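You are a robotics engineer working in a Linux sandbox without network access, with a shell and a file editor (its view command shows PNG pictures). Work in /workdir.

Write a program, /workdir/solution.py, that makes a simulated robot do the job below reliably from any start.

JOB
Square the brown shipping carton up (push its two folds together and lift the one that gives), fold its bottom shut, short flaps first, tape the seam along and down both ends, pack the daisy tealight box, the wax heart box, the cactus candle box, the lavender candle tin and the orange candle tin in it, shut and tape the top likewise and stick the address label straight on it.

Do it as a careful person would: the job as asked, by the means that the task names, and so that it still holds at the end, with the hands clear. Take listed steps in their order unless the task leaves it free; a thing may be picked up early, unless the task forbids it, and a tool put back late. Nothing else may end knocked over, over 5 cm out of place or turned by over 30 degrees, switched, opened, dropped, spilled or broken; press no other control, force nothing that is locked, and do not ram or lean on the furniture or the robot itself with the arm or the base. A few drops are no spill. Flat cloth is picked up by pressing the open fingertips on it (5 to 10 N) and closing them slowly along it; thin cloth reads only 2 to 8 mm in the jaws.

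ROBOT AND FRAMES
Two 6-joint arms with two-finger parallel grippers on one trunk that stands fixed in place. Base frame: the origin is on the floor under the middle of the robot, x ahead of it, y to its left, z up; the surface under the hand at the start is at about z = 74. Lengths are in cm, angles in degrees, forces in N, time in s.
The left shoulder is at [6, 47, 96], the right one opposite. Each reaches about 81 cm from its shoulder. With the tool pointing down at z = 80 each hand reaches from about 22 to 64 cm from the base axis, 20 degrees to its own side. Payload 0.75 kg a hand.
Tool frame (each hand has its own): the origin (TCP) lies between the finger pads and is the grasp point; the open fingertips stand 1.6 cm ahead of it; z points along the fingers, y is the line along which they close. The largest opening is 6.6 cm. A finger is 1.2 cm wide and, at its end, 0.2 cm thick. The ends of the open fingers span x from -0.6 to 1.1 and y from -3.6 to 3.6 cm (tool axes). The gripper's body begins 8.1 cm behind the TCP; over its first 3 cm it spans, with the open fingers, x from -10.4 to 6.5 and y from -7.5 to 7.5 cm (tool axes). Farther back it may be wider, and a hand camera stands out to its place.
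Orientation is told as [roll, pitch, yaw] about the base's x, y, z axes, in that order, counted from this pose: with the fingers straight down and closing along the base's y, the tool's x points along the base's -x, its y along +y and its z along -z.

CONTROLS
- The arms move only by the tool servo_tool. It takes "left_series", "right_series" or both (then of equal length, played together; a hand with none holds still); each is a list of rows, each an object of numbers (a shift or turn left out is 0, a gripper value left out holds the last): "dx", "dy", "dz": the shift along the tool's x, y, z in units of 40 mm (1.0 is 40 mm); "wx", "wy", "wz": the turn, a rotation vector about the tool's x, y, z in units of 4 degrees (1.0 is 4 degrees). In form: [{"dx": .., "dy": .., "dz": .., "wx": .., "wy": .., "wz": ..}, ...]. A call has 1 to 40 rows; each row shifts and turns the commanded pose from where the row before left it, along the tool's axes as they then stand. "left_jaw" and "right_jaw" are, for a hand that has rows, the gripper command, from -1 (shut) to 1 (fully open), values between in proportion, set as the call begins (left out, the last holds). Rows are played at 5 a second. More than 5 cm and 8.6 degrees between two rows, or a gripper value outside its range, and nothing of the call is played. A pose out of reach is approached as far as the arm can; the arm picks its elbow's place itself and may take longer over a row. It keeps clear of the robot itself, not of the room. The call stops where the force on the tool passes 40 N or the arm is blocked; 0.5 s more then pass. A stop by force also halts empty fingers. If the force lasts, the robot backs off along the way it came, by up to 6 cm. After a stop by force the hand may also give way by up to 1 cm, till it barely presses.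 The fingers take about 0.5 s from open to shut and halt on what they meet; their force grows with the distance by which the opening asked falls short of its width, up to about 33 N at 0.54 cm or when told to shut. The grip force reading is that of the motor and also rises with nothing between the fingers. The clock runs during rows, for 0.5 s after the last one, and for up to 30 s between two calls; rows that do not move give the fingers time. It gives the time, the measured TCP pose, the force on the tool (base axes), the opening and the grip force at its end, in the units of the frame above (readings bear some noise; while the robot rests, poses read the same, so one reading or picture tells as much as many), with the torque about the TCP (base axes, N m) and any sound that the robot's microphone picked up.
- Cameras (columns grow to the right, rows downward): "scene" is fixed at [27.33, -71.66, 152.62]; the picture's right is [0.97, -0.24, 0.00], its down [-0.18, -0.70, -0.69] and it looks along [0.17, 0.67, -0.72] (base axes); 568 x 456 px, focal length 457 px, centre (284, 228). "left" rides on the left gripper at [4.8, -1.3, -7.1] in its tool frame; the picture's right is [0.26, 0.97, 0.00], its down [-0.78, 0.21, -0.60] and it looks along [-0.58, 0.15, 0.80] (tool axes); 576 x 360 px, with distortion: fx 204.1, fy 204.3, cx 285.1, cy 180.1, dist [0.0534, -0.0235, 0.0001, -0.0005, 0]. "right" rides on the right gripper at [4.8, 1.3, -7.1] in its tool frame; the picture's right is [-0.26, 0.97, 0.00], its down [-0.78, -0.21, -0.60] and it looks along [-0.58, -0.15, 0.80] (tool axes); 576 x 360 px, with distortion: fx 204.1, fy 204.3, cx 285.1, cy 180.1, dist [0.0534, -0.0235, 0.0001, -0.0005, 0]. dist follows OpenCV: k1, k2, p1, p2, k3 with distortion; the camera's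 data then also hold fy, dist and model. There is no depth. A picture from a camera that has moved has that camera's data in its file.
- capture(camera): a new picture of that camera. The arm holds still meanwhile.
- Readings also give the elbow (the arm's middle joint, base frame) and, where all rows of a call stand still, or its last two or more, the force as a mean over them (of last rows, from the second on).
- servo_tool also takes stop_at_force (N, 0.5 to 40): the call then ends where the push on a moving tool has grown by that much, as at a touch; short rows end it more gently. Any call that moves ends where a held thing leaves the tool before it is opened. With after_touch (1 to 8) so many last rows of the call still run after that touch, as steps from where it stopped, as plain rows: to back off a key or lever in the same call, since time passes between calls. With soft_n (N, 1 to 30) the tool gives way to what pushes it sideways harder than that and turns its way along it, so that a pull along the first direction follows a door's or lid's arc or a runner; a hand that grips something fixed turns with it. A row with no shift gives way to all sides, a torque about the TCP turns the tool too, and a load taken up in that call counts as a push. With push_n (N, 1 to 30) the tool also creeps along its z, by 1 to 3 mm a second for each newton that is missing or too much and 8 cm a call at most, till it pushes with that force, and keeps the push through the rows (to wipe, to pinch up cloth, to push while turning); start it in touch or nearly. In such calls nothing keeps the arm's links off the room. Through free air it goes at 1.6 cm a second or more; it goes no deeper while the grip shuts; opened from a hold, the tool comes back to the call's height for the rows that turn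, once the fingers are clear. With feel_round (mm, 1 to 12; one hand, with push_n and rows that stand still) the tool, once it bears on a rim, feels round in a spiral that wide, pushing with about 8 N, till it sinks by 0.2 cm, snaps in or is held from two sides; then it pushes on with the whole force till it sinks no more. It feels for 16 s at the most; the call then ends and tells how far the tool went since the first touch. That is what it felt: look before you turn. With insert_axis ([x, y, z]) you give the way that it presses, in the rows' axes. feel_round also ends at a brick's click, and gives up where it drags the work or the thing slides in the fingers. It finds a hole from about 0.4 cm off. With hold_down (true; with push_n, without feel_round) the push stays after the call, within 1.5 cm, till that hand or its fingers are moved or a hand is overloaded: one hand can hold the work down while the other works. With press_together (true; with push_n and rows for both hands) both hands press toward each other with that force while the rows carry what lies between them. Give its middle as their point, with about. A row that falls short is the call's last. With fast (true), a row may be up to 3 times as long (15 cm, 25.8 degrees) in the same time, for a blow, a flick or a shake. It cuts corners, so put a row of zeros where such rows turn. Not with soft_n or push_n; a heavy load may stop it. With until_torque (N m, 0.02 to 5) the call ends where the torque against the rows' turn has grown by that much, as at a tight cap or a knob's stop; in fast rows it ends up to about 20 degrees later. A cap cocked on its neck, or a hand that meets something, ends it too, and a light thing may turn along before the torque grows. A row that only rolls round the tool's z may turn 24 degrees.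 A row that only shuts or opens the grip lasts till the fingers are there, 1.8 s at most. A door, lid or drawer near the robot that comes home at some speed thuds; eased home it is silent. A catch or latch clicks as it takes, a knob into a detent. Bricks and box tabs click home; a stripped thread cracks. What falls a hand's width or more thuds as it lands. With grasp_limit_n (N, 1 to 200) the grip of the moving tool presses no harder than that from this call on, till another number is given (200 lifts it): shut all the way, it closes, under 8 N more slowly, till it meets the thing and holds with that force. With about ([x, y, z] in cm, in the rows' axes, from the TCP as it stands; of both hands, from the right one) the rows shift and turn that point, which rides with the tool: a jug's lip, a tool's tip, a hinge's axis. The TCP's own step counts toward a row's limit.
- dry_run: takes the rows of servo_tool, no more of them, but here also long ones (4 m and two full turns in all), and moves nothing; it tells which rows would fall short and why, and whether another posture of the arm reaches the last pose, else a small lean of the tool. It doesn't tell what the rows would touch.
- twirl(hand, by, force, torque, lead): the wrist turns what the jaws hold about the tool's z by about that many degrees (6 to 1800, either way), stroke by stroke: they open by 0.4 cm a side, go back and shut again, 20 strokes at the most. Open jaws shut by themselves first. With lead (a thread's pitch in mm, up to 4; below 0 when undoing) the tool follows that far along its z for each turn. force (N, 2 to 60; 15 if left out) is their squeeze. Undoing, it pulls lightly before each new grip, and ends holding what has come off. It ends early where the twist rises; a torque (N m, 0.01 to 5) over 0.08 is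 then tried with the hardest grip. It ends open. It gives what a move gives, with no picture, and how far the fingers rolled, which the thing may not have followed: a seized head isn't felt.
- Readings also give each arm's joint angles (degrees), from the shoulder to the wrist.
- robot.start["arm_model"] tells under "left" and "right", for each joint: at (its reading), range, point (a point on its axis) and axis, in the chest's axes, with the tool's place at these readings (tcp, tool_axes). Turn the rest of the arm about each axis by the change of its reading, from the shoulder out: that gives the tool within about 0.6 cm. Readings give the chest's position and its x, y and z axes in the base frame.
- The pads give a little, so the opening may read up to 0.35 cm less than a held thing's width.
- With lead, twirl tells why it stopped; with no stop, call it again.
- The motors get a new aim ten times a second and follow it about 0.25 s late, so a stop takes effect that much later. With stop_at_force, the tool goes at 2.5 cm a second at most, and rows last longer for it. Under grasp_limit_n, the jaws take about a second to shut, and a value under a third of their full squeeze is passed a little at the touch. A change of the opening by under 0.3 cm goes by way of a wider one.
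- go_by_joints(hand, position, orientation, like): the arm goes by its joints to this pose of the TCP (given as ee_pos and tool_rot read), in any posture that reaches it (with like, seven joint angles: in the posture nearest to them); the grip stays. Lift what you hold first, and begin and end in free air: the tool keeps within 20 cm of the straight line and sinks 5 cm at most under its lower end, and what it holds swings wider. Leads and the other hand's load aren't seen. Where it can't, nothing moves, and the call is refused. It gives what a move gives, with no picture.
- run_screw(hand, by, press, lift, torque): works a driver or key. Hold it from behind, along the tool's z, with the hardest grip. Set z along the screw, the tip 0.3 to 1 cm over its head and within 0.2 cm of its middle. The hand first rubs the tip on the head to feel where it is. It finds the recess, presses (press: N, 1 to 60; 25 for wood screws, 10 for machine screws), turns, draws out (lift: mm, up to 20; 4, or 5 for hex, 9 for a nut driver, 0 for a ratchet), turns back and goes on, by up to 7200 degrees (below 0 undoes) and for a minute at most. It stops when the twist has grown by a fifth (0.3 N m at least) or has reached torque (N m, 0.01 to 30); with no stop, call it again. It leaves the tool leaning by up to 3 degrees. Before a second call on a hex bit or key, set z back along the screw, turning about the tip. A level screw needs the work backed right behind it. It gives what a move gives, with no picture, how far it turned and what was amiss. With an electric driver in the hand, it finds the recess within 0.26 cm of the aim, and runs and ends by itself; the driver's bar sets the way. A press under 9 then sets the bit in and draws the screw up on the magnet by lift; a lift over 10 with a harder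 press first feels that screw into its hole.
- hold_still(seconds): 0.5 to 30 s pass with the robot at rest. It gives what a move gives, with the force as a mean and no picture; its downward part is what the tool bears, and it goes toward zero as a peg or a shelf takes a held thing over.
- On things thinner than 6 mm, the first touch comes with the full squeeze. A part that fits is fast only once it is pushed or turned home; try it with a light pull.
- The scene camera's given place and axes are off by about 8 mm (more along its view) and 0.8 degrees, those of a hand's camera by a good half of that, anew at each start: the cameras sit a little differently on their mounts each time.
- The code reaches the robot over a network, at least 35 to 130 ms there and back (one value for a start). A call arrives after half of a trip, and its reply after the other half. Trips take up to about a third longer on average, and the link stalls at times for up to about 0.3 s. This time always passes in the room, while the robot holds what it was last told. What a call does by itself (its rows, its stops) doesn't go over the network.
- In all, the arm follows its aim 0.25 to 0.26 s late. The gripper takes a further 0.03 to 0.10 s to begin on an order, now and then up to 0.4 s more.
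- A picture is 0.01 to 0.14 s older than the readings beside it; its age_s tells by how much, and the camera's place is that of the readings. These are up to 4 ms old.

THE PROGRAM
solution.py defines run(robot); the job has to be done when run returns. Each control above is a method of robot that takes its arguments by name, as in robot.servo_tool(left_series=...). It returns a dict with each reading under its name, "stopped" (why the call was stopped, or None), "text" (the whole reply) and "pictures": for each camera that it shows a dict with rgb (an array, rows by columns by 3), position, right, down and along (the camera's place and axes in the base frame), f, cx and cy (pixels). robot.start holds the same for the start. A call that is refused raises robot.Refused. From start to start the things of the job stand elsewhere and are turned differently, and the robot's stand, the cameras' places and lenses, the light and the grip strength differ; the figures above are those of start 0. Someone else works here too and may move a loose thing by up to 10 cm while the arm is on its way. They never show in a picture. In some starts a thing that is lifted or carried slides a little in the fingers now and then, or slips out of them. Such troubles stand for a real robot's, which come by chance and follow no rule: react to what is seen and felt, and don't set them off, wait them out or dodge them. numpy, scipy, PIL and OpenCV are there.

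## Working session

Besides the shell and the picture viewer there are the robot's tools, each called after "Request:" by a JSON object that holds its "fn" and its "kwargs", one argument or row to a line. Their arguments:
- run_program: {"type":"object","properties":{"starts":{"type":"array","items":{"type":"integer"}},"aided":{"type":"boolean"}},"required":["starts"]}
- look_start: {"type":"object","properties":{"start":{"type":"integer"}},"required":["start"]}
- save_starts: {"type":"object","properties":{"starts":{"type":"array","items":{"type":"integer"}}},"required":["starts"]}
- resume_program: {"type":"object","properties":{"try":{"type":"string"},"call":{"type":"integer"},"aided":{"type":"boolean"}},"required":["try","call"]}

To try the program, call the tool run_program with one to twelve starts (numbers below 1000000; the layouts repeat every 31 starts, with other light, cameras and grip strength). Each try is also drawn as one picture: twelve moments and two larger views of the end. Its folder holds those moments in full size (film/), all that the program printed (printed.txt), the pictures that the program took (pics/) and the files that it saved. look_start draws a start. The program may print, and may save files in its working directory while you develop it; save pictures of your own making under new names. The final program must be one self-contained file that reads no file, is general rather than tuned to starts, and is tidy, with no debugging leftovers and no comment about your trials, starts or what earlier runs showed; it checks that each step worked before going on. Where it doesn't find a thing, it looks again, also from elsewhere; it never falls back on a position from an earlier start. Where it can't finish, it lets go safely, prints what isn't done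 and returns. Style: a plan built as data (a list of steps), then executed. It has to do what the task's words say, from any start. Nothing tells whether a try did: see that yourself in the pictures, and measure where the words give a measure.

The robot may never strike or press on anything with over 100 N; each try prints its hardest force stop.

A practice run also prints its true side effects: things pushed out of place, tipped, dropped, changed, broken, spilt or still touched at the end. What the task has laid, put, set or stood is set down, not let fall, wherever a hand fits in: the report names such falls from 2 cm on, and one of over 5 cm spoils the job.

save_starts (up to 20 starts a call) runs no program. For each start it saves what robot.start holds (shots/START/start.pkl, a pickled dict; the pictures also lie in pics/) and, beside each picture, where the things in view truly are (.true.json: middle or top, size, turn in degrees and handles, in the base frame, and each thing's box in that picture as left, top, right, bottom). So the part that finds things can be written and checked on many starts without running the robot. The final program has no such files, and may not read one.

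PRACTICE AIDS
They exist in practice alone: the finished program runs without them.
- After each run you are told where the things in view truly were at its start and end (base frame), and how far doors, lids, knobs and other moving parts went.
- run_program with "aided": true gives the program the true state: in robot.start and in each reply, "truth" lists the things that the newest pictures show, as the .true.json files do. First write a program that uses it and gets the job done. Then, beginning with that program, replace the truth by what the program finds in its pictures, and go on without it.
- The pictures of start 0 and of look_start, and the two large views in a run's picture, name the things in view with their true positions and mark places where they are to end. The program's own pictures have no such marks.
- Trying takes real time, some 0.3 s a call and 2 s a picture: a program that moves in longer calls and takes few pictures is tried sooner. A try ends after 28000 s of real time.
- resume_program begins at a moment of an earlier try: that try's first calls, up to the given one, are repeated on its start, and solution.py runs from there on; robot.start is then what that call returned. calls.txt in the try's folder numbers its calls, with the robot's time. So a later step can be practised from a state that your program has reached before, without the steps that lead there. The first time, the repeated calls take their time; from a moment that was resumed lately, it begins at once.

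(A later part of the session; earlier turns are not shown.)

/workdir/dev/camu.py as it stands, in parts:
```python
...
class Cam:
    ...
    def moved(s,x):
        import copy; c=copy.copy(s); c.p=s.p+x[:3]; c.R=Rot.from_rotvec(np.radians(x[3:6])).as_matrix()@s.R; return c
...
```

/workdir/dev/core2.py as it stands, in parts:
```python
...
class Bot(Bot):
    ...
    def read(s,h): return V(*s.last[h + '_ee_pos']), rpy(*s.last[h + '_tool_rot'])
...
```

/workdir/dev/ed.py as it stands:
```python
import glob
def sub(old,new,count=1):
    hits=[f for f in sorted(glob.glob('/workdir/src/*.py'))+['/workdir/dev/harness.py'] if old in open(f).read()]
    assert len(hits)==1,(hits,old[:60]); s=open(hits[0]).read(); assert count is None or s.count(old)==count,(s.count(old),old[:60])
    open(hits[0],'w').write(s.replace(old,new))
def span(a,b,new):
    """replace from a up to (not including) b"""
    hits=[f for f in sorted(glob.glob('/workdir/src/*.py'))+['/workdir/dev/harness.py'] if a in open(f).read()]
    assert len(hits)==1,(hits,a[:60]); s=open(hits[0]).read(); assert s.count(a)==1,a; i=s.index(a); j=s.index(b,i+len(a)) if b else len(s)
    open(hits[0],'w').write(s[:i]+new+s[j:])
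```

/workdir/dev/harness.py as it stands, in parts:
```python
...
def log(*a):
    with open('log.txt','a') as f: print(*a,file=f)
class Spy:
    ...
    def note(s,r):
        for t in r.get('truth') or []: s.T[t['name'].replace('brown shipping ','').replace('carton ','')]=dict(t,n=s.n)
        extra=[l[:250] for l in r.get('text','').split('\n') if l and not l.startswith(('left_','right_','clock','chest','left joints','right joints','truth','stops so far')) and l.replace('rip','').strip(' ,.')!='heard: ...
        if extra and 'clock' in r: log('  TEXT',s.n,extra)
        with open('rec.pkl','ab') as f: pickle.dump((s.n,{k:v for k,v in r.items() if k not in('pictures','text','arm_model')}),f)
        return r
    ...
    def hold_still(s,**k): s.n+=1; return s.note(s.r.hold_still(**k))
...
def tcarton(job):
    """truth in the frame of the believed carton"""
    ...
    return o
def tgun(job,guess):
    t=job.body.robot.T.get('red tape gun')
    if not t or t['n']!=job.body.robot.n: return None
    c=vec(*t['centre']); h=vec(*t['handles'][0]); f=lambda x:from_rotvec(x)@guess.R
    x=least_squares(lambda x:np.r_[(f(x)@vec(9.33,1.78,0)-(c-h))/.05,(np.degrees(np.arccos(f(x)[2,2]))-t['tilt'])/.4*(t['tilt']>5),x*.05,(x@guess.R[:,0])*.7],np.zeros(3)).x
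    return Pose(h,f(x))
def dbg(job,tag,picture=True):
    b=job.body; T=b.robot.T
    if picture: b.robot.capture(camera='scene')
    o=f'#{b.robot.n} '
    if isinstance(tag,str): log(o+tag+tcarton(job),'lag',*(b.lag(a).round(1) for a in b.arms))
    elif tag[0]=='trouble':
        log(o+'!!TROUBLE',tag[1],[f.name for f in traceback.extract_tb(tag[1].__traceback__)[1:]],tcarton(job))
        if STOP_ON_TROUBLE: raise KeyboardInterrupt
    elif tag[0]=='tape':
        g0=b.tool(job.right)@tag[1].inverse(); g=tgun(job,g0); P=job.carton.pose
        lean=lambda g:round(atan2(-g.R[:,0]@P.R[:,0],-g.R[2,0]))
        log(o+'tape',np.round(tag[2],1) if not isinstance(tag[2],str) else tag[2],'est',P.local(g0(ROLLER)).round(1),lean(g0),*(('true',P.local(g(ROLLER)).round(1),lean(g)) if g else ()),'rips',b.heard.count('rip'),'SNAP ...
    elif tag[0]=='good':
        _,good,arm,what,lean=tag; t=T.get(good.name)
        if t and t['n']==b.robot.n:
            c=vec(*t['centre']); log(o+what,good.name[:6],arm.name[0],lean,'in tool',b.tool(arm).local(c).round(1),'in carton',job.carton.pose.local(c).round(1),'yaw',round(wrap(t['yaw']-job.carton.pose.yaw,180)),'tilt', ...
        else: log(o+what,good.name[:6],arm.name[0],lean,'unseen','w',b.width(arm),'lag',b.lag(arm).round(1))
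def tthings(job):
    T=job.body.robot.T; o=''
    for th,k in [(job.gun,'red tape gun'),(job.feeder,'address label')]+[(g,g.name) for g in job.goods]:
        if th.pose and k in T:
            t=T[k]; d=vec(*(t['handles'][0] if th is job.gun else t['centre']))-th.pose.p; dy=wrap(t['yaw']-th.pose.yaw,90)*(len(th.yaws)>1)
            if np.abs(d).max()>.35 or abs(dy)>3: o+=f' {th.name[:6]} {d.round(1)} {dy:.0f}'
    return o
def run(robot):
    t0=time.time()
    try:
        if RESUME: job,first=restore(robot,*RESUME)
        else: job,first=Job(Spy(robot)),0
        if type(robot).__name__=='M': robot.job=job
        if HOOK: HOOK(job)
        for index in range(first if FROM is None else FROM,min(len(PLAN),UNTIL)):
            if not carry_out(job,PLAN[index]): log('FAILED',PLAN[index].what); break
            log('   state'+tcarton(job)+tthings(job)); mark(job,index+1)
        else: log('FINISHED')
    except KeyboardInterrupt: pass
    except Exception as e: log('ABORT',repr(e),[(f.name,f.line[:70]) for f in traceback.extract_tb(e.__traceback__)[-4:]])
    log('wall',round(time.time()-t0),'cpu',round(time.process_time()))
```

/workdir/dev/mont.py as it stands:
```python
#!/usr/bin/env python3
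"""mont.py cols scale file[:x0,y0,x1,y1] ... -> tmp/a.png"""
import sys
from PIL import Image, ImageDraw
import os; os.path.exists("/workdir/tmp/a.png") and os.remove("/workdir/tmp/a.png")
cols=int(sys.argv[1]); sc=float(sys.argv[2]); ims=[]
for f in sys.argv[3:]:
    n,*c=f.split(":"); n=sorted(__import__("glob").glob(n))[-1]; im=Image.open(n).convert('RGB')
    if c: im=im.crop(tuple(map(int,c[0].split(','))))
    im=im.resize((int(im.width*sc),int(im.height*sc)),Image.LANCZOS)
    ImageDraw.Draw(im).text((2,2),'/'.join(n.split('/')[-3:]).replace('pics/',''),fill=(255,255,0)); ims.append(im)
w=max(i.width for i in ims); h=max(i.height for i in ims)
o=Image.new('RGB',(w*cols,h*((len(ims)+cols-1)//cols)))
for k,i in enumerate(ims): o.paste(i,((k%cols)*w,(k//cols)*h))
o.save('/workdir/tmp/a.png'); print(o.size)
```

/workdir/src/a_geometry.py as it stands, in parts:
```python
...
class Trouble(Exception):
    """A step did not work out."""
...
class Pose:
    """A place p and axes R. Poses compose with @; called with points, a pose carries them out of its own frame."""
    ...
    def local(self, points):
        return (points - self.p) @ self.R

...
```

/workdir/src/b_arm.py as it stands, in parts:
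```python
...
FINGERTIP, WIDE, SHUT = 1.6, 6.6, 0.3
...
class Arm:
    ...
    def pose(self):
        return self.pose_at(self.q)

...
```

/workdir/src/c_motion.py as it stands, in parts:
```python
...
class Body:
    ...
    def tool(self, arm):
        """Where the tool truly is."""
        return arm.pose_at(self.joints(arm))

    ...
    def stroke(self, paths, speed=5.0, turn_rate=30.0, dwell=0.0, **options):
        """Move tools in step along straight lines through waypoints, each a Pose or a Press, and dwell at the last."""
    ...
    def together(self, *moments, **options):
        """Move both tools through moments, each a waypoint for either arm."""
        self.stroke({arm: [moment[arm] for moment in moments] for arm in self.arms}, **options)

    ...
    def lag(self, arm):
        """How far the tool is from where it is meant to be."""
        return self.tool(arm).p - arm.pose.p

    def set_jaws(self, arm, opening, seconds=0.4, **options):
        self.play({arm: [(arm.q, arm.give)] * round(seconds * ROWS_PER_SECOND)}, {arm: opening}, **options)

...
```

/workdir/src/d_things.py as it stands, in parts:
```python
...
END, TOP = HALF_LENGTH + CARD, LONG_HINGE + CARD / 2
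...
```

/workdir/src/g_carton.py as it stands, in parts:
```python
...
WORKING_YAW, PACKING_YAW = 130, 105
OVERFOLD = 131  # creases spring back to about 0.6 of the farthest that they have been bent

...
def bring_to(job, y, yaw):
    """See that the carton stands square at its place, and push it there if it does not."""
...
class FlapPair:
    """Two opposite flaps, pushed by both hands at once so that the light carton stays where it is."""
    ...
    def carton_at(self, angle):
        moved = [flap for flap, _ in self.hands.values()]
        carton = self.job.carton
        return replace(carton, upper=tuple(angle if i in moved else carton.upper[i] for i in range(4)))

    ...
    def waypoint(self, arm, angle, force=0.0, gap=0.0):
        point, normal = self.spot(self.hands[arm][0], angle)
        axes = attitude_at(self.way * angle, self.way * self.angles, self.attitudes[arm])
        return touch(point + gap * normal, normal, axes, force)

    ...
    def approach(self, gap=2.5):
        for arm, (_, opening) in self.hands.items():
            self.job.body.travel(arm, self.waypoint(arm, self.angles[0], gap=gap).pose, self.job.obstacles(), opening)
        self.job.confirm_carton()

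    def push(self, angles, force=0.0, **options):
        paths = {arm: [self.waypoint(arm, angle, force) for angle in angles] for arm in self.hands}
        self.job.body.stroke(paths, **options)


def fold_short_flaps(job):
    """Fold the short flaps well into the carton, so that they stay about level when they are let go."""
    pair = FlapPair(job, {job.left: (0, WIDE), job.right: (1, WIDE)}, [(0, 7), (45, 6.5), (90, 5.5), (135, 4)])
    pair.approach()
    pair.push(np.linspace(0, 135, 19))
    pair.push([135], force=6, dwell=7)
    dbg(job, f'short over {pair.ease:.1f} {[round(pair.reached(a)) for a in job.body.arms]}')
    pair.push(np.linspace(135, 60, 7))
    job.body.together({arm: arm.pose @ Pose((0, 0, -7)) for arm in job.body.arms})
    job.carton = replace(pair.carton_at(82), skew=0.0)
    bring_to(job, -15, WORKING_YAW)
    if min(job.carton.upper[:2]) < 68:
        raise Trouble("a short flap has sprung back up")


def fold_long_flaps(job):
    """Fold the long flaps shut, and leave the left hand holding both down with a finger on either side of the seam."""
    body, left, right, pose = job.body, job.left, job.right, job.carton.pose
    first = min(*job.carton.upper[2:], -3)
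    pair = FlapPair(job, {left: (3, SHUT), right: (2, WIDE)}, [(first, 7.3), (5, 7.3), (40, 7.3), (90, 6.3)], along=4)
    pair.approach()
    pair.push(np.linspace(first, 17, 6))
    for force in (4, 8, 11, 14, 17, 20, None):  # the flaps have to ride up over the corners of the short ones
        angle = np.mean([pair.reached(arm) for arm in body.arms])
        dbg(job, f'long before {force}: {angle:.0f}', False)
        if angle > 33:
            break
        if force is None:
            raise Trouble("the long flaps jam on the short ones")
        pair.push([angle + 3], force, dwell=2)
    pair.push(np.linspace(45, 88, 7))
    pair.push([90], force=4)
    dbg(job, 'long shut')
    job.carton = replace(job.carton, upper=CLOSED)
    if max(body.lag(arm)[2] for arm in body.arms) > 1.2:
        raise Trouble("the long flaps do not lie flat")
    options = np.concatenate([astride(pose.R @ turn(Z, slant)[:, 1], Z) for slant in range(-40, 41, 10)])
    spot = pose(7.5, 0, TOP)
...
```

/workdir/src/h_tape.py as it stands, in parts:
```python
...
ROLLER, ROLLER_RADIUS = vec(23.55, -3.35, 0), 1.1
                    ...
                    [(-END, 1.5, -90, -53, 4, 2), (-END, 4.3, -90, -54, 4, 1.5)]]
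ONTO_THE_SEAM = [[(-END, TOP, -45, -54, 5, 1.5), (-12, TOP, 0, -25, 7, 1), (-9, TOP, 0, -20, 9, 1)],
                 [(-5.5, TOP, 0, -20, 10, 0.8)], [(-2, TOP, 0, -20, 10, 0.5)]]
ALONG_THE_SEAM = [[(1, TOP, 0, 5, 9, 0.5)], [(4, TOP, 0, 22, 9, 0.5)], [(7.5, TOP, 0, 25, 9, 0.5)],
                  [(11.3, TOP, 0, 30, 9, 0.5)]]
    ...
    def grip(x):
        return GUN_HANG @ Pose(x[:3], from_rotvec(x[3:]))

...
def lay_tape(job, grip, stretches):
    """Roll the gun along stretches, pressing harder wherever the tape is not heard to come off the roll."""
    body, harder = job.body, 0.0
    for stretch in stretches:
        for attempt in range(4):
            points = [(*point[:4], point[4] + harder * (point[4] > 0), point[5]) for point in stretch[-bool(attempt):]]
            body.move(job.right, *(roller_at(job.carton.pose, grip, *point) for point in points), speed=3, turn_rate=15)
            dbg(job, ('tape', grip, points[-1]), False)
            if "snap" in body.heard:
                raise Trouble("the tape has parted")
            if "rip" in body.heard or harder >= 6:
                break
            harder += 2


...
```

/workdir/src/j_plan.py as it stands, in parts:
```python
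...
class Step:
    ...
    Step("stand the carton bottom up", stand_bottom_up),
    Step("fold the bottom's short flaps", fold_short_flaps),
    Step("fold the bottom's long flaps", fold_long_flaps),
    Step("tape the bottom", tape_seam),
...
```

```bash
cd /workdir && dev/lg
```

```text
#### runs/053_start0
 carton 0 [39.9 -14.9] 129 -1 [1 -1 0 -0] 0.06 0.91
#91 short over 0.7 [147, 142] d=[-0.1 -0 0] dyaw=1 tilt 90 lW 92 rW 92 B:150,141,0,0 T:0,0,0,1 lag [-0.1 0.1 -1.2] [0.1 -0.2 -0.5]
 carton 0 [40.2 -14.8] 130 0 [83 82 -0 -1] 0.06 0.71
 state d=[-0.4 0.2 0] dyaw=0 tilt 90 lW 92 rW 92 B:90,85,0,0 T:0,?,?,? lavend [0.1 -0.5 0] -0
== mark 98 t=234.5 cpu=2 next 5: fold the bottom's long flaps
 carton 0 [40 -14.9] 130 0 [83 82 3 -1] 0.06 0.83
#105 long before 4: 12 d=[-0.4 -0.1 0] dyaw=1 tilt 90 lW 91 rW 91 B:90,85,15,10 T:0,?,0,2 lag [1 0.6 0] [-0.2 0 -0.1]
#106 long before 8: 13 d=[-0.5 0.1 0.2] dyaw=1 tilt 90 lW 91 rW 91 B:90,85,15,13 T:0,?,0,0 lag [0.2 0.2 -0] [-0.1 -0 -0.2]
#107 long before 11: 21 d=[-0.3 0.3 0.2] dyaw=2 tilt 90 lW 91 rW 91 B:90,85,20,22 T:0,?,0,0 lag [-1 -0.5 -0.1] [-0 0.1 -0.3]
#108 long before 14: 33 d=[-0.3 0.3 0] dyaw=2 tilt 90 lW 90 rW 90 B:90,86,29,38 T:0,?,0,0 lag [-2.1 -1 -0.4] [-0.1 0.3 -0.5]
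#111 long shut d=[-0.2 0.1 0] dyaw=0 tilt 90 lW 90 B:90,90,89,90 T:0,?,1,0 lag [-0.6 -0.4 0] [0.3 0.3 0.1]
 straddle 1.1 1.5 77.0
#116 straddled d=[-0.3 0.3 0] dyaw=0 tilt 90 lW 90 B:90,90,90,90 T:0,?,2,-1 lag [-0.4 0 0.1] [0 0 0]
 state d=[-0.3 0.3 0] dyaw=0 tilt 90 lW 90 B:90,90,90,90 T:0,?,2,-1 lavend [0.1 -0.5 0] -0
== mark 116 t=274.9 cpu=4 next 6: tape the bottom
FINISHED
wall 57 cpu 4
```

```bash
cd /workdir && python3 - <<'EOF'
exec(open('dev/ed.py').read())
span("def fold_short_flaps(job):","def fold_long_flaps",'''def fold_short_flaps(job, deepest):
    """Fold the short flaps well into the carton, so that they stay about level when they are let go."""
    body = job.body
    pair = FlapPair(job, {job.left: (0, WIDE), job.right: (1, WIDE)}, [(0, 7), (45, 6.5), (90, 5.5), (deepest, 3.8)])
    pair.approach()
    pair.push(np.linspace(0, deepest, 20))
    for force in (3, 6, 9):
        if short := [arm for arm in body.arms if pair.reached(arm) < deepest - 2]:
            body.stroke({arm: [pair.waypoint(arm, deepest, force)] for arm in short})
    body.wait(7)
    reached = [pair.reached(arm) for arm in body.arms]
    dbg(job, f'short over {pair.ease:.1f} {np.round(reached)}')
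    pair.push(np.linspace(deepest, 65, 7))
    body.together({arm: arm.pose @ Pose((0, 0, -7)) for arm in body.arms})
    job.carton = replace(pair.carton_at(SET * deepest), skew=0.0)
    bring_to(job, -15, WORKING_YAW)
    if min(reached) < 130:
        raise Trouble("a short flap has not gone far enough down")


''')
sub("OVERFOLD = 131  # creases spring back to about 0.6 of the farthest that they have been bent","SET = 0.6  # creases spring back to this share of the farthest that they have been bent\nOVERFOLD = 131")
sub("""short flaps", fold_short_flaps),
    Step("fold the bottom's long""","""short flaps", fold_short_flaps, (148,)),
    Step("fold the bottom's long""")
sub("""short flaps", fold_short_flaps),""","""short flaps", fold_short_flaps, (141,)),""")
sub("    def set_jaws(",'''    def wait(self, seconds):
        self.reading = self.robot.hold_still(seconds=seconds)

    def set_jaws(''')
sub("for force in (4, 8, 11, 14, 17, 20, None):","for force in (5, 9, 12, 15, 18, None):")
sub("if angle > 33:","if angle > 28:")
sub("pair.push([angle + 3], force, dwell=2)","pair.push([angle + 5], force, dwell=1.6)")
EOF
dev/b STOP_ON_TROUBLE=1 "RESUME='053_start0',116"
```

```text
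(no output)
```

Request:
{"fn": "resume_program", "kwargs": {
  "try": "053_start0",
  "call": 116,
  "aided": true
}}

```text
start 0: the program ran to its end; ended at 352 s after 36 calls; force stops 0; side effects: parcel back bottom is still touched; parcel gun is still touched; picture: runs/054_start0/film.png
truly, at the start (base frame, cm): brown shipping carton middle [44.3, -13.3, 74.2], turned -73.0 degrees; daisy tealight box middle [44.3, 22.4, 75.2], turned -118.0 degrees; brown shipping carton inside top [40.0, -14.6, 82.8], turned -73.0 degrees; wax heart box middle [33.8, 15.2, 75.3], turned 15.0 degrees; cactus candle box middle [48.7, 12.1, 76.0], turned 119.0 degrees; lavender candle tin middle [31.0, 5.6, 75.9], turned 174.0 degrees; orange candle tin middle [59.4, 23.6, 75.9], turned -81.0 degrees; address label middle [58.9, 12.2, 81.5], turned -92.0 degrees; brown shipping carton left bottom flap middle [34.6, -12.6, 74.9], turned to 0.0 degrees (shut 90.0, open 0.0); brown shipping carton front bottom flap middle [35.3, -16.1, 74.2], turned to 0.0 degrees (shut 90.0, open 0.0); brown shipping carton left wall middle [43.2, -10.0, 74.9], turned to 2.0 degrees (shut 90.0, open 0.0); label feeder middle [61.5, 12.1, 77.7], turned -92.0 degrees; brown shipping carton left top flap middle [51.8, -7.3, 74.9], turned to 0.0 degrees (shut 90.0, open 0.0); brown shipping carton front top flap middle [53.2, -10.5, 74.2], turned to 0.0 degrees (shut 90.0, open 0.0); brown shipping carton back bottom flap middle [40.4, -32.3, 75.2], turned to 0.0 degrees (shut 90.0, open 0.0); brown shipping carton back wall middle [49.3, -29.5, 75.2], turned to 178.0 degrees (shut 90.0, open 0.0)
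truly, at the end (base frame, cm): brown shipping carton middle [26.3, -7.5, 87.5], turned -80.0 degrees; daisy tealight box middle [44.3, 22.4, 75.2], turned -118.0 degrees; brown shipping carton inside top [34.8, -6.0, 92.0], turned -80.0 degrees; wax heart box middle [33.8, 15.2, 75.3], turned 15.0 degrees; cactus candle box middle [48.7, 12.1, 76.0], turned 119.0 degrees; orange candle tin middle [59.4, 23.6, 75.9], turned -81.0 degrees; address label middle [58.9, 12.2, 81.5], turned -92.0 degrees; brown shipping carton back bottom flap middle [39.3, -5.9, 92.6], turned to 90.4 degrees (shut 90.0, open 0.0); brown shipping carton back wall middle [43.5, -5.2, 87.6], turned to 92.3 degrees (shut 90.0, open 0.0); red tape gun middle [28.1, 1.3, 103.5], turned -45.0 degrees; brown shipping carton right bottom flap middle [36.4, -14.1, 92.0], turned to 93.2 degrees (shut 90.0, open 0.0); brown shipping carton left bottom flap middle [33.4, 1.4, 92.2], turned to 90.8 degrees (shut 90.0, open 0.0); brown shipping carton front bottom flap middle [29.7, -6.9, 95.2], turned to 52.8 degrees (shut 90.0, open 0.0); brown shipping carton right wall middle [37.0, -18.4, 87.6], turned to 87.7 degrees (shut 90.0, open 0.0); brown shipping carton back top flap middle [44.1, -5.1, 78.2], turned to -7.3 degrees (shut 90.0, open 0.0); brown shipping carton left wall middle [32.8, 5.7, 87.6], turned to 87.7 degrees (shut 90.0, open 0.0)
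truly, parts that move: brown shipping carton left bottom flap turns from 90 (shut) to 0 (open) degrees: 0 at the start, 0 to 149.9 on the way, 90.8 at the end; brown shipping carton front bottom flap turns from 90 (shut) to 0 (open) degrees: 0 at the start, 0 to 90.3 on the way, 52.8 at the end; brown shipping carton left wall turns from 90 (shut) to 0 (open) degrees: 2 at the start, 2 to 92.2 on the way, 87.7 at the end; brown shipping carton left top flap turns from 90 (shut) to 0 (open) degrees: 0 at the start, 0 to 0.3 on the way, 0.3 at the end; brown shipping carton front top flap turns from 90 (shut) to 0 (open) degrees: 0 at the start, -0.4 to 1.7 on the way, 1 at the end; brown shipping carton back bottom flap turns from 90 (shut) to 0 (open) degrees: 0 at the start, 0 to 90.4 on the way, 90.4 at the end; brown shipping carton back wall turns from 90 (shut) to 0 (open) degrees: 178 at the start, 87.8 to 178 on the way, 92.3 at the end; brown shipping carton right bottom flap turns from 90 (shut) to 0 (open) degrees: -0 at the start, -0 to 140.8 on the way, 93.2 at the end
Could not tape the bottom: the tape has parted.
```

```bash
cd /workdir && dev/lg
```

```text
#### runs/054_start0
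 find
 carton 0 [40.3 -15] 131 0 [90 90 89 90] 0.08 0.9
 in hand [-0.03 -0.09 -0.53 -0.46 -10.06 0.23] [0.11 0.08 0.19 0.89 1.43 0.76] 0.7
#131 tape ready est [-15.1 -0.3 -0.3] -51 true [-14.9 0.5 -0.1] -52 rips 0 d=[-0.1 0.2 0] dyaw=-1
#132 tape [-12.4 0 -90 -51 4 0] est [-13.4 -0.5 0.8] -51 true [-13.6 0.1 0.3] -49 rips 1 d=[-0.1 0.2 0] dyaw=-1
#133 tape [-12.4 4.3 -90 -54 4 1.5] est [-13.2 -0.5 5.6] -55 true [-13.6 0.2 4.8] -52 rips 1 d=[-0.1 0.2 0.2] dyaw=-1
#134 tape [-9 5.2 0 -20 9 1] est [-12.1 0.7 4.3] -15 true [-13.7 1.1 3.5] -9 rips 0 d=[-0.1 0.2 0] dyaw=-1
#135 tape [-9 5.2 0 -20 11 1] est [-12.1 0.7 4.1] -15 true [-13.5 1.2 3.2] -10 rips 1 d=[-0.1 0.2 0.2] dyaw=-1
#136 tape [-5.5 5.2 0 -20 12 0.8] est [-10.1 0.9 3.3] -12 true [-13.5 2 2.1] -1 rips 0 d=[-0 0.3 0] dyaw=-1
#137 tape [-5.5 5.2 0 -20 14 0.8] est [-10 1 3] -12 true [-13.7 2.3 1.8] 0 rips 0 d=[-0 0.3 0] dyaw=-1
#138 tape [-5.5 5.2 0 -20 16 0.8] est [-9.9 1.2 2.6] -11 true [-13.7 2.4 1.4] 0 rips 0 d=[-0 0.3 0] dyaw=-1
#139 tape [-2 5.2 0 -20 16 0.5] est [-7.7 1.3 2] -9 true [-13.6 3.6 0.9] 8 rips 0 d=[0.1 0.4 0] dyaw=-1
 beside 1.7 35.0
#144 tape [1 5.2 0 5 9 0.5] est [-1.4 0.7 4.7] 9 true [-4.7 4.8 4.8] 18 rips 0 d=[10.3 -4.4 0] dyaw=-21
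#145 tape [1 5.2 0 5 11 0.5] est [-1.4 0.8 4.7] 9 true [-4.6 4.9 5] 18 rips 0 d=[10.3 -4.4 0] dyaw=-21
#146 tape [1 5.2 0 5 13 0.5] est [-1.3 0.9 4.8] 9 true [-4.4 5.3 5] 18 rips 0 d=[10.3 -4.4 0] dyaw=-21
#147 tape [1 5.2 0 5 15 0.5] est [-1.2 1.1 4.7] 9 true [-4.3 5.4 5] 18 rips 0 d=[10.3 -4.4 0] dyaw=-21
#148 tape [4 5.2 0 22 15 0.5] est [2.1 0.9 3.8] 24 true [-2.2 6.8 6.5] 39 rips 0 d=[10.4 -4.4 0] dyaw=-21
#149 tape [7.5 5.2 0 25 15 0.5] est [7.6 0.3 4.1] 25 true [3.3 6.2 6.6] 39 rips 0 d=[14.1 -4 0] dyaw=-31
#150 tape [11.3 5.2 0 30 15 0.5] est [11.4 -0.2 4.4] 29 true [8.6 2.7 5] 36 rips 0 d=[14.8 -2.9 -0] dyaw=-31
 TEXT 151 ['heard: snap']
#151 tape [12.4 2.6 90 60 7 0] est [10.7 -0.8 5.6] 66 true [8.7 -2.6 6.3] 70 rips 0 SNAP d=[14.8 -2.9 -0] dyaw=-31
#152 !!TROUBLE the tape has parted ['tape_seam', 'lay_tape'] d=[14.8 -2.9 -0] dyaw=-31 tilt 90 lW 88 rW 88 B:91,93,53,90 T:0,0,?,-7
wall 86 cpu 3
```

```bash
cd /workdir && cat dev/x1.py dev/x2.py; for r in 037 039 041 042; do echo == $r; sed -n '/^def main/,$p' runs/${r}_start11/solution.py | awk '/^def main/{b=""} {b=b"\n"$0} END{print b}' | cut -c1-400; sed 's/  */ /g; s/\[ /[/g' runs/${r}_start11/log.txt | cut -c1-150 | head -24; done
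```

```text
ROLLER=vec(23.55,0,-3.35)
GUN_BALLS=np.array([(x,0,0,1.7) for x in(-4.5,-2,.5,3,5.5)]+[(13.2+3*cos(a),0,2.55+3*sin(a),3.2) for a in range(0,360,45)]+[(x,y,z,1.4) for y in(-1.6,1.6) for x,z in((23.55,-3.35),(21.5,-1.8),(19,-1.5))])
def old(robot,run,n):
    cmd,T,aim,qd,fs,last=pickle.load(open(f'/workdir/runs/{run}/cmds.pkl','rb'))[n]
    spy=Spy(robot); spy.start=last; spy.n=n; spy.T=T; b=Body(spy)
    if spy.mock: robot.b=b
    for a,o,e in zip(b.arms,(vec(0,.11,-.33,-1.15,-1.79,2.92),vec(-.4,.2,-.55,2.58,-2.65,2.72)),(vec(-1.15,-.36,.17),vec(-1.1,-.56,.1))):
        a.zero_error,a.base_error,a.q,a.rubbing,a.command=o,e,qd[a.name],fs[a.name],Pose(*aim[a.name])
    return b
def gun_at(C,u,z,lean,v=0):
    x=-C.R[:,0]*sin(lean)-Z*cos(lean); y=np.cross(C.R[:,0],Z); G=np.c_[x,y,np.cross(x,y)]; return Pose(C(u,v,z)-G@ROLLER,G)
def rol(b,tag=''):
    C=tbox(b); t=b.tool(b.right); G=tgun(b,t@b.grip.inverse()); ih=G.inverse()@t; T=b.robot.T
    log(f"#{b.robot.n} {tag} rol {C.local(G(ROLLER)).round(2)} ln {np.degrees(np.arcsin(-G.R[:,0]@C.R[:,0])):.0f} ax {np.degrees(G.R[:,1]@C.R)[[0,2]].round()} ih {to_rotvec(b.grip.R@ih.R.T)[1:].round(1)} M {(b.reading["right_moment"]@C.R)[1]:.2f} w {b.width(b.right)} box {C.p[:2].round(1)} {C.yaw:.0f}",b.heard[6:])
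def main(robot):
    b=old(robot,'033_start11',65); R=b.right; b.anchor(R); cap(b,'scene')
    C=tbox(b); log(C.p,C.yaw); g=b.robot.T['red tape gun']; G=Pose(g['handles'][0],turn(Z,g['yaw'])@turn(X,-90))
    obs=tclutter(b)+[Block(C.shifted(-4.2*Z),(12.35,8.85,9.4))]
    b.grip=Pose((4.5,.7,0),axes_along(vec(sin(35),cos(35),0),-Z)); P=G@b.grip
    b.travel(R,P.shifted(6*Z),obs+[Block(level(*g['centre'],g['yaw']),vec(*g['size'])/2)],5); show(b)
    b.move(R,P); show(b,arms=[R]); b.set_jaws(R,0,.6); b.move(R,P.shifted(8*Z)); b.anchor(R); R.opening=2.2
    R.load=np.c_[b.grip.local(GUN_BALLS[:,:3]),GUN_BALLS[:,3]]
    b.travel(R,gun_at(C,-16,.2,-55)@b.grip,obs); show(b); cap(b,'scene'); rol(b)
    b.grip=tgun(b,b.tool(R)@b.grip.inverse()).inverse()@b.tool(R); log(b.grip.p,b.grip.R)
    b.move(R,gun_at(C,-14.5,.2,-55)@b.grip); b.anchor(R); rol(b); cap(b,'right','left','scene'); mark(b)
def tape_point(b,C,u,z,phi,lean,N,D,v=0):
    U=C.R[:,0]; n=-U*sin(phi)-Z*cos(phi); t=U*cos(phi)-Z*sin(phi)
    G=gun_at(C,u+1.1*sin(phi),z+1.1*cos(phi),lean,v); P=G@b.grip; F=N*n+D*t
    M=(np.cross(G(ROLLER)-P.p,F)+np.cross(G(11.5,0,1.5)-P.p,2.8*Z))/100
    return Press(Pose(P.p,turn(G.R[:,1],np.cross(G(ROLLER)-P.p,F)/100@G.R[:,1]/KG)@P.R),F+2.8*Z,M)
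KG=.7; E,H=12.35,5.35
def relocate(b,C,u=4,v=-6.3,N=10):
    L=b.left; R=L.pose.R
    b.move(L,fingertip_at(C(7.5,0,H+2),R)); b.anchor(L); tstate(b,'left off'); b.set_jaws(L,SHUT); b.move(L,fingertip_at(C(u,v,H+1.5),R)); b.anchor(L); cap(b,'scene'); tstate(b)
    P=fingertip_at(C(u,v,H),R,.85); b.move(L,P,Press(P,-N*Z),speed=2); show(b,arms=[L])
== 037

def main(robot):
    b=restore(robot,'035_start11',76); R=b.right; C=tbox(b)
    def go(*a,**k): b.move(R,tape_point(b,C,*a),speed=3,turn_rate=15,**k); rol(b,a)
    go(-E,0,-90,-55,4,0)
    for z in(1.5,3,4.5): go(-E,z,-90,-55,4,2)
    go(-E,H,-45,-55,5,2)
    go(-12,H,0,-25,7,2)
    for u in(-10,-8,-6): go(u,H,0,-20,9,2)
    for u in(-4,-2): go(u,H,0,-20,13,2)
    relocate(b,C); mark(b)
    for u,l in((0,0),(2,10),(4,20),(6,25),(9,25),(12,25)): go(u,H,0,l,10,2)
    mark(b)
    go(E+.3,4.7,60,40,0,3); go(E+.3,4,90,57,0,2)
    for z in(3.5,2,0): go(E,z,90,57,4,2)
    mark(b)
    for l in(48,42,36,30): go(E,0,90,l,3,1)
    go(E+3,2,90,30,0,0); go(E+3,12,90,30,0,0,-12); cap(b,'scene'); mark(b)
#77 (-12.35, 0, -90, -55, 4, 0) rol [-13.51 0.22 0.42] ln -54 ax [1. 0.] ih [0. -1. -0.] box [41.5 -15.3] 132 rip
#78 (-12.35, 1.5, -90, -55, 4, 2) rol [-13.44 0.59 2. ] ln -54 ax [1. 0.] ih [0. -2. -0.] box [41.4 -15.1] 132 rip
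#79 (-12.35, 3, -90, -55, 4, 2) rol [-13.39 0.53 3.63] ln -54 ax [1. -0.] ih [-0. -2. -0.] box [41.4 -15.1] 132 
#80 (-12.35, 4.5, -90, -55, 4, 2) rol [-13.44 0.31 5.02] ln -54 ax [1. 0.] ih [0. -2. 0.] box [41.3 -15.1] 132 rip
#81 (-12.35, 5.35, -45, -55, 5, 2) rol [-11.96 0.54 6.46] ln -54 ax [2. -1.] ih [0. -2. -1.] box [41.7 -15.4] 132 
#82 (-12, 5.35, 0, -25, 7, 2) rol [-11.09 0.54 6.57] ln -26 ax [1. -1.] ih [-0. 1. -0.] box [41.7 -15.4] 132 rip
#83 (-10, 5.35, 0, -20, 9, 2) rol [-9.22 0.69 6.54] ln -21 ax [1. -1.] ih [-0. 1. -0.] box [41.7 -15.4] 132 rip
#84 (-8, 5.35, 0, -20, 9, 2) rol [-7.52 0.71 6.45] ln -20 ax [1. -1.] ih [-0. 0. -0.] box [41.7 -15.4] 132 rip
#85 (-6, 5.35, 0, -20, 9, 2) rol [-5.43 0.69 6.37] ln -20 ax [-0. -2.] ih [1. 0. -0.] box [41.7 -15.4] 132 rip
#86 (-4, 5.35, 0, -20, 13, 2) rol [-3.14 1.02 6.43] ln -21 ax [1. -2.] ih [0. 2. -0.] box [41.7 -15.4] 132 rip
#87 (-2, 5.35, 0, -20, 13, 2) rol [-0.92 0.91 6.5 ] ln -22 ax [1. -2.] ih [0. 3. -0.] box [41.7 -15.4] 132 rip
#88 left off box [41.7 -15.3 87.6] -48.0 tilt 90 lW 90.2 lB 90 rB 90 fB 90 bB 90 lT -0
#91 box [41.7 -15.3 87.6] -48.0 tilt 90 lW 90.2 lB 90 rB 90 fB 90 bB 90 bT 1
#92 | l tip=[43.8 -9. 93.8] e=[0.2 -0.2 0.2] F=[-2 1 18] q=[47 45 53 36 51 -55]
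== mark 92 t=189.0
#93 (0, 5.35, 0, 0, 10, 2) rol [1.89 1.1 6.38] ln -4 ax [0. -2.] ih [-0. 3. -0.] box [41.7 -15.3] 132 rip
#94 (2, 5.35, 0, 10, 10, 2) rol [4.13 1.04 6.45] ln 6 ax [-1. -2.] ih [1. 3. -1.] box [41.8 -15.3] 132 rip
#95 (4, 5.35, 0, 20, 10, 2) rol [5.43 1.18 6.4 ] ln 18 ax [-1. -3.] ih [-0. 0. -2.] box [41.8 -15.3] 132 rip
#96 (6, 5.35, 0, 25, 10, 2) rol [7.06 1.14 6.34] ln 24 ax [-0. -3.] ih [-0. -1. -2.] box [41.8 -15.3] 132 rip
#97 (9, 5.35, 0, 25, 10, 2) rol [10.04 1.06 6.35] ln 24 ax [-2. -3.] ih [0. -0. -3.] box [41.8 -15.3] 132 rip
#98 (12, 5.35, 0, 25, 10, 2) rol [13.99 1.64 4.87] ln 23 ax [-2. -4.] ih [0. -0. -2.] box [41.8 -15.3] 132 rip
== mark 98 t=203.1
#99 (12.65, 4.7, 60, 40, 0, 3) rol [15.08 1.03 5.17] ln 38 ax [-1. -2.] ih [0. -1. -2.] box [41.8 -15.3] 132 
#100 (12.65, 4, 90, 57, 0, 2) rol [14.47 0.79 4.14] ln 56 ax [-3. -1.] ih [1. -1. -3.] box [41.8 -15.3] 132 
== 039

def main(robot):
    b=restore(robot,'037_start11',103); R=b.right; L=b.left; C=tbox(b)
    def go(*a,**k): b.move(R,tape_point(b,C,*a),speed=3,turn_rate=15,**k); rol(b,a)
    b.move(L,Press(L.pose,-18*Z))
    for N in(6,8): go(E,0,90,57,N,2)
    go(E,-1.5,90,57,8,2);go(E,-3,90,57,8,2)
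    for l in(45,36): go(E,-3,90,l,3,1)
    go(E+3,0,90,36,0,0); b.anchor(R); b.move(L,L.pose.shifted(6*Z)); b.anchor(L)
    b.travel(R,gun_at(C,-16,2,-45,5)@b.grip,tclutter(b)+[Block(C.shifted(-4.2*Z),(12.35,8.85,9.4))]); cap(b,'scene','right'); mark(b)
#105 (12.35, 0, 90, 57, 6, 2) rol [13.73 0.79 -0.45] ln 54 ax [-3. -2.] ih [0. 4. -3.] box [41.8 -15.3] 132 
#106 (12.35, 0, 90, 57, 8, 2) rol [13.82 0.69 -0.74] ln 52 ax [-3. -2.] ih [0. 6. -2.] box [41.8 -15.3] 132 
#107 (12.35, -1.5, 90, 57, 8, 2) rol [13.59 0.77 -2.19] ln 53 ax [-3. -2.] ih [-0. 6. -2.] box [41.8 -15.3] 132 
#108 (12.35, -3, 90, 57, 8, 2) rol [13.77 0.82 -3.68] ln 52 ax [-4. -2.] ih [0. 6. -2.] box [41.8 -15.3] 132 
#109 (12.35, -3, 90, 45, 3, 1) rol [14.56 0.51 -3.05] ln 40 ax [-2. -2.] ih [0. 6. -2.] box [41.8 -15.3] 132 
#110 (12.35, -3, 90, 36, 3, 1) rol [15.87 0.44 -2.54] ln 30 ax [-1. -1.] ih [1. 6. -2.] box [41.8 -15.3] 132 
#111 (15.35, 0, 90, 36, 0, 0) rol [18.54 0.4 -0.09] ln 30 ax [-2. -1.] ih [1. 6. -2.] box [41.8 -15.3] 132 
 TEXT 113 ['heard: snap']
== mark 116 t=239.8
wall 26 cpu 2
== 041

def main(robot):
    b=restore(robot,'040_start11',97); R=b.right; L=b.left; C=tbox(b)
    def go(*a,**k): b.move(R,tape_point(b,C,*a,-.8),speed=3,turn_rate=15,**k); rol(b,a)
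    for u in(9,10,11): go(u,H,0,57,7,.5)
    go(12,H,20,60,7,0); go(12.2,5,57,62,7,1); go(12.4,4.7,62,62,7,2); go(12.7,4.1,62,62,7,2)
    go(E,4,80,62,6,3)
    for z in(3.5,2.5,1.5,0): go(E,z,90,62,6,3)
    mark(b)
    for l in(50,42,36): go(E,0,90,l,4,1)
    go(E+3,2,90,36,0,0); b.anchor(R); b.move(L,L.pose.shifted(6*Z)); b.anchor(L)
    b.travel(R,gun_at(C,-16,2,-45,5)@b.grip,tclutter(b)+[Block(C.shifted(-4.2*Z),(12.35,8.85,9.4))]); cap(b,'scene'); mark(b)
#98 (9, 5.35, 0, 57, 7, 0.5) rol [9.9 -0.23 6.33] ln 56 ax [-2. -1.] ih [-1. -2.] M 0.69 w 2.17 box [41.8 -15.2] 132 
#99 (10, 5.35, 0, 57, 7, 0.5) rol [10.91 -0.33 6.16] ln 56 ax [-2. -1.] ih [-0.8 -1.9] M 0.59 w 2.17 box [41.8 -15.2] 132 rip
#100 (11, 5.35, 0, 57, 7, 0.5) rol [11.68 -0.35 6.23] ln 56 ax [-2. -1.] ih [-1.2 -1.9] M 0.49 w 2.17 box [41.8 -15.2] 132 
#101 (12, 5.35, 20, 60, 7, 0) rol [12.59 -0.18 5.98] ln 59 ax [-3. -1.] ih [-1. -2.3] M -0.10 w 2.17 box [41.8 -15.2] 132 
#102 (12.2, 5, 57, 62, 7, 1) rol [12.84 -0.11 5.69] ln 62 ax [-3. -1.] ih [-0.1 -2.3] M -0.53 w 2.17 box [41.8 -15.2] 132 
#103 (12.4, 4.7, 62, 62, 7, 2) rol [12.81 -0.26 5.72] ln 62 ax [-3. -1.] ih [-0.4 -1.8] M -0.15 w 2.17 box [41.8 -15.2] 132 
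#104 (12.7, 4.1, 62, 62, 7, 2) rol [12.86 -0.18 5.76] ln 63 ax [-3. -1.] ih [-0.5 -2.3] M 0.42 w 2.17 box [41.8 -15.2] 132 
#105 (12.35, 4, 80, 62, 6, 3) rol [12.88 -0.17 5.61] ln 63 ax [-3. -1.] ih [-0.4 -2.6] M 0.12 w 2.17 box [41.8 -15.2] 132 
#106 (12.35, 3.5, 90, 62, 6, 3) rol [12.94 -0.48 5.68] ln 64 ax [-2. -0.] ih [-0.6 -2.3] M 0.08 w 2.17 box [41.9 -15.2] 132 
#107 (12.35, 2.5, 90, 62, 6, 3) rol [12.94 -0.33 5.72] ln 66 ax [-2. -1.] ih [-1.5 -2.7] M 0.54 w 2.17 box [41.9 -15.2] 132 
#108 (12.35, 1.5, 90, 62, 6, 3) rol [12.94 -0.35 5.64] ln 70 ax [-2. -0.] ih [-5.1 -3.2] M 0.76 w 2.28 box [41.9 -15.2] 132 
#109 (12.35, 0, 90, 62, 6, 3) rol [12.91 -0.19 5.5 ] ln 72 ax [-1. -1.] ih [-6.1 -4.1] M 1.33 w 2.33 box [41.9 -15.2] 132 
== mark 109 t=218.5
#110 (12.35, 0, 90, 50, 4, 1) rol [12.83 -0.14 5.69] ln 58 ax [-0. -1.] ih [-6.2 -4.2] M 0.51 w 2.27 box [41.9 -15.2] 132 
#111 (12.35, 0, 90, 42, 4, 1) rol [12.94 -0.17 5.67] ln 47 ax [-0. -1.] ih [-3.4 -4.9] M 0.40 w 2.27 box [41.9 -15.2] 132 
#112 (12.35, 0, 90, 36, 4, 1) rol [13.66 0.56 2.92] ln 34 ax [-4. -2.] ih [1.1 -5. ] M -0.46 w 2.22 box [41.9 -15.2] 132 
 TEXT 113 ['heard: snap, rip, snap']
#113 (15.35, 2, 90, 36, 0, 0) rol [17.33 0.84 3.11] ln 35 ax [-4. -4.] ih [0.5 -5.4] M -0.23 w 2.19 box [41.9 -15.2] 132 snap, rip, snap
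== mark 117 t=239.0
wall 36 cpu 2
== 042

def main(robot):
    b=restore(robot,'037_start11',98); R=b.right; L=b.left; C=tbox(b)
    def go(*a,**k): b.move(R,tape_point(b,C,*a,-.5),speed=3,turn_rate=15,**k); rol(b,a)
    b.move(L,Press(L.pose,-18*Z))
    go(E+.3,3.5,90,50,0,0); go(E+.3,2,90,62,0,0); go(E,2,90,62,7,0); cap(b,'scene')
    for z in(1,0,-1): go(E,z,90,62,7,1)
    mark(b)
    for l in(50,42,38): go(E,-1,90,l,5,1)
    go(E+3,0,90,38,0,0); b.anchor(R); b.move(L,L.pose.shifted(6*Z)); b.anchor(L)
    b.travel(R,gun_at(C,-16,2,-45,5)@b.grip,tclutter(b)+[Block(C.shifted(-4.2*Z),(12.35,8.85,9.4))]); cap(b,'scene'); mark(b)
#100 (12.65, 3.5, 90, 50, 0, 0) rol [14.06 -0.09 4.36] ln 50 ax [-2. -1.] ih [-0.6 -2.1] M -0.45 w 2.17 box [41.8 -15.3] 132 
#101 (12.65, 2, 90, 62, 0, 0) rol [14.19 0.2 2.73] ln 61 ax [-3. -1.] ih [-0.1 -3. ] M -0.52 w 2.17 box [41.8 -15.3] 132 
#102 (12.35, 2, 90, 62, 7, 0) rol [13.75 0.28 1.07] ln 58 ax [-2. -2.] ih [6.1 -1.5] M -1.34 w 2.33 box [41.8 -15.3] 132 rip
#104 (12.35, 1, 90, 62, 7, 1) rol [13.82 0.28 0.25] ln 57 ax [-3. -2.] ih [6.3 -2.1] M -0.65 w 2.31 box [41.8 -15.3] 132 rip
#105 (12.35, 0, 90, 62, 7, 1) rol [13.76 -0.02 -0.61] ln 58 ax [-3. -1.] ih [6.1 -1.4] M -0.63 w 2.31 box [41.8 -15.3] 132 
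#106 (12.35, -1, 90, 62, 7, 1) rol [13.74 0.07 -1.66] ln 57 ax [-3. -1.] ih [6.1 -1.8] M -0.61 w 2.31 box [41.8 -15.3] 132 
== mark 106 t=216.1
#107 (12.35, -1, 90, 50, 5, 1) rol [13.73 0.04 -1.3 ] ln 46 ax [-2. -2.] ih [5.9 -1.7] M -0.25 w 2.29 box [41.8 -15.3] 132 
 TEXT 108 ['heard: snap']
#108 (12.35, -1, 90, 42, 5, 1) rol [14.02 -0.03 -1.02] ln 38 ax [-2. -2.] ih [6.2 -1.3] M -0.34 w 2.29 box [41.8 -15.3] 132 snap
#109 (12.35, -1, 90, 38, 5, 1) rol [14.29 0.1 -0.64] ln 34 ax [-1. -2.] ih [6.3 -1.9] M -0.34 w 2.29 box [41.8 -15.3] 132 
#110 (15.35, 0, 90, 38, 0, 0) rol [18.49 -0.29 -0.06] ln 32 ax [-1. -1.] ih [5.8 -1.6] M -0.25 w 2.29 box [41.8 -15.3] 132 
== mark 114 t=239.0
wall 35 cpu 3
```

```bash
cd /workdir && ls runs/054_start0/*.png | tr '\n' ' '; python3 dev/mont.py 3 0.9 runs/054_start0/c12[5-9]_s.png runs/054_start0/c12[5-9]_l.png runs/054_start0/c12[5-9]_r.png
```

```text
runs/054_start0/c119_r.png runs/054_start0/c127_s.png runs/054_start0/c128_l.png runs/054_start0/c129_r.png runs/054_start0/c131_s.png runs/054_start0/c152_s.png runs/054_start0/film.png (1554, 410)
```

View /workdir/tmp/a.png

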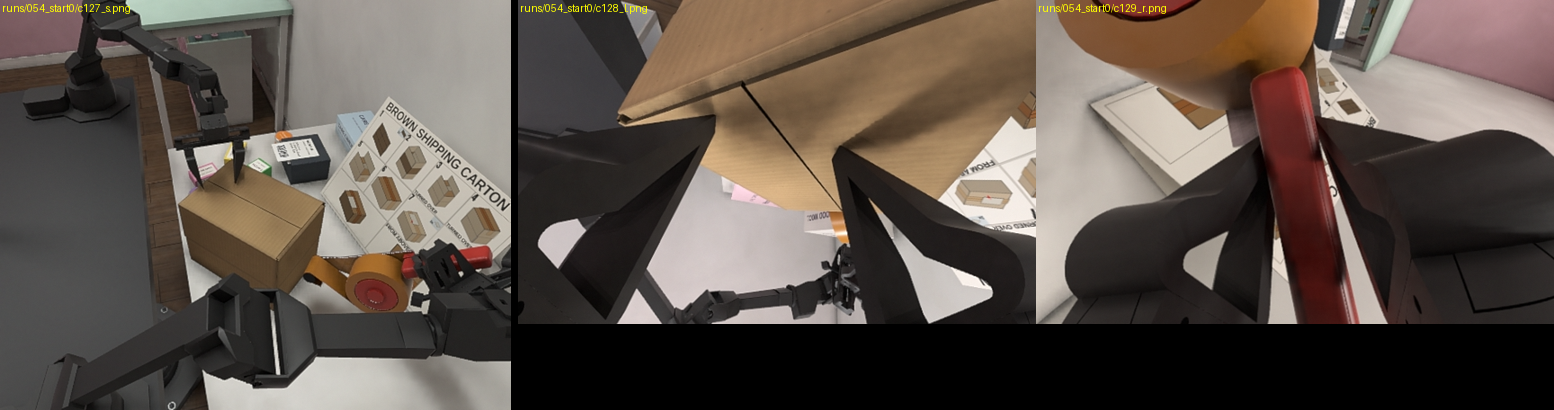

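```bash
cd /workdir && python3 - <<'EOF'
exec(open('dev/ed.py').read())
span("ONTO_THE_SEAM = ","ALONG_THE_SEAM",'''ONTO_THE_SEAM = [[(-END, TOP + 1.6, -90, -52, 1, 2), (-11, TOP + 0.7, 0, -35, 0, 2)],
                 [(-11, TOP, 0, -25, 7, 1.5), (-8.5, TOP, 0, -20, 9, 1)],
                 [(-5.5, TOP, 0, -20, 10, 0.8)], [(-2, TOP, 0, -20, 10, 0.5)]]
''')
sub("""            if "rip" in body.heard or harder >= 6:
                break
""","""            roller = grip.local(ROLLER)
            if np.linalg.norm(body.tool(job.right)(roller) - job.right.pose(roller)) > 3:
                raise Trouble("the tape gun has not followed the carton")
            if "rip" in body.heard or harder >= 6 or not stretch[-1][4]:
                break
""")
sub("""if extra and 'clock' in r: log(""","""if extra and 'clock' in r and extra!=['heard: snap']: log(""")
sub("'SNAP'*('snap' in b.heard),tcarton(job).split(' tilt')[0])","'SNAP'*('snap' in b.heard),moved(job))")
sub("'lag',b.lag(arm).round(1),tcarton(job).split(' tilt')[0])","'lag',b.lag(arm).round(1),moved(job))")
sub("def tgun(job","""def moved(job):
    t=job.body.robot.T.get('carton'); now=np.r_[t['centre'],t['yaw']/5]; last=getattr(job,'_last',now*0)
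    if np.abs(now-last).max()<.45: return ''
    job._last=now; return tcarton(job).split(' tilt')[0]
def tgun(job""")
sub("log('   state'+tcarton(job)+tthings(job))","log('   state'+tcarton(job)+tthings(job)*(index==1))")
EOF
sed -i 's/; s\/ tape g \\\[.\*\/\/; s\/ label  \*\\\[.\*\/\///' dev/lg; dev/b STOP_ON_TROUBLE=1 "RESUME='053_start0',116"
```

```text
(no output)
```

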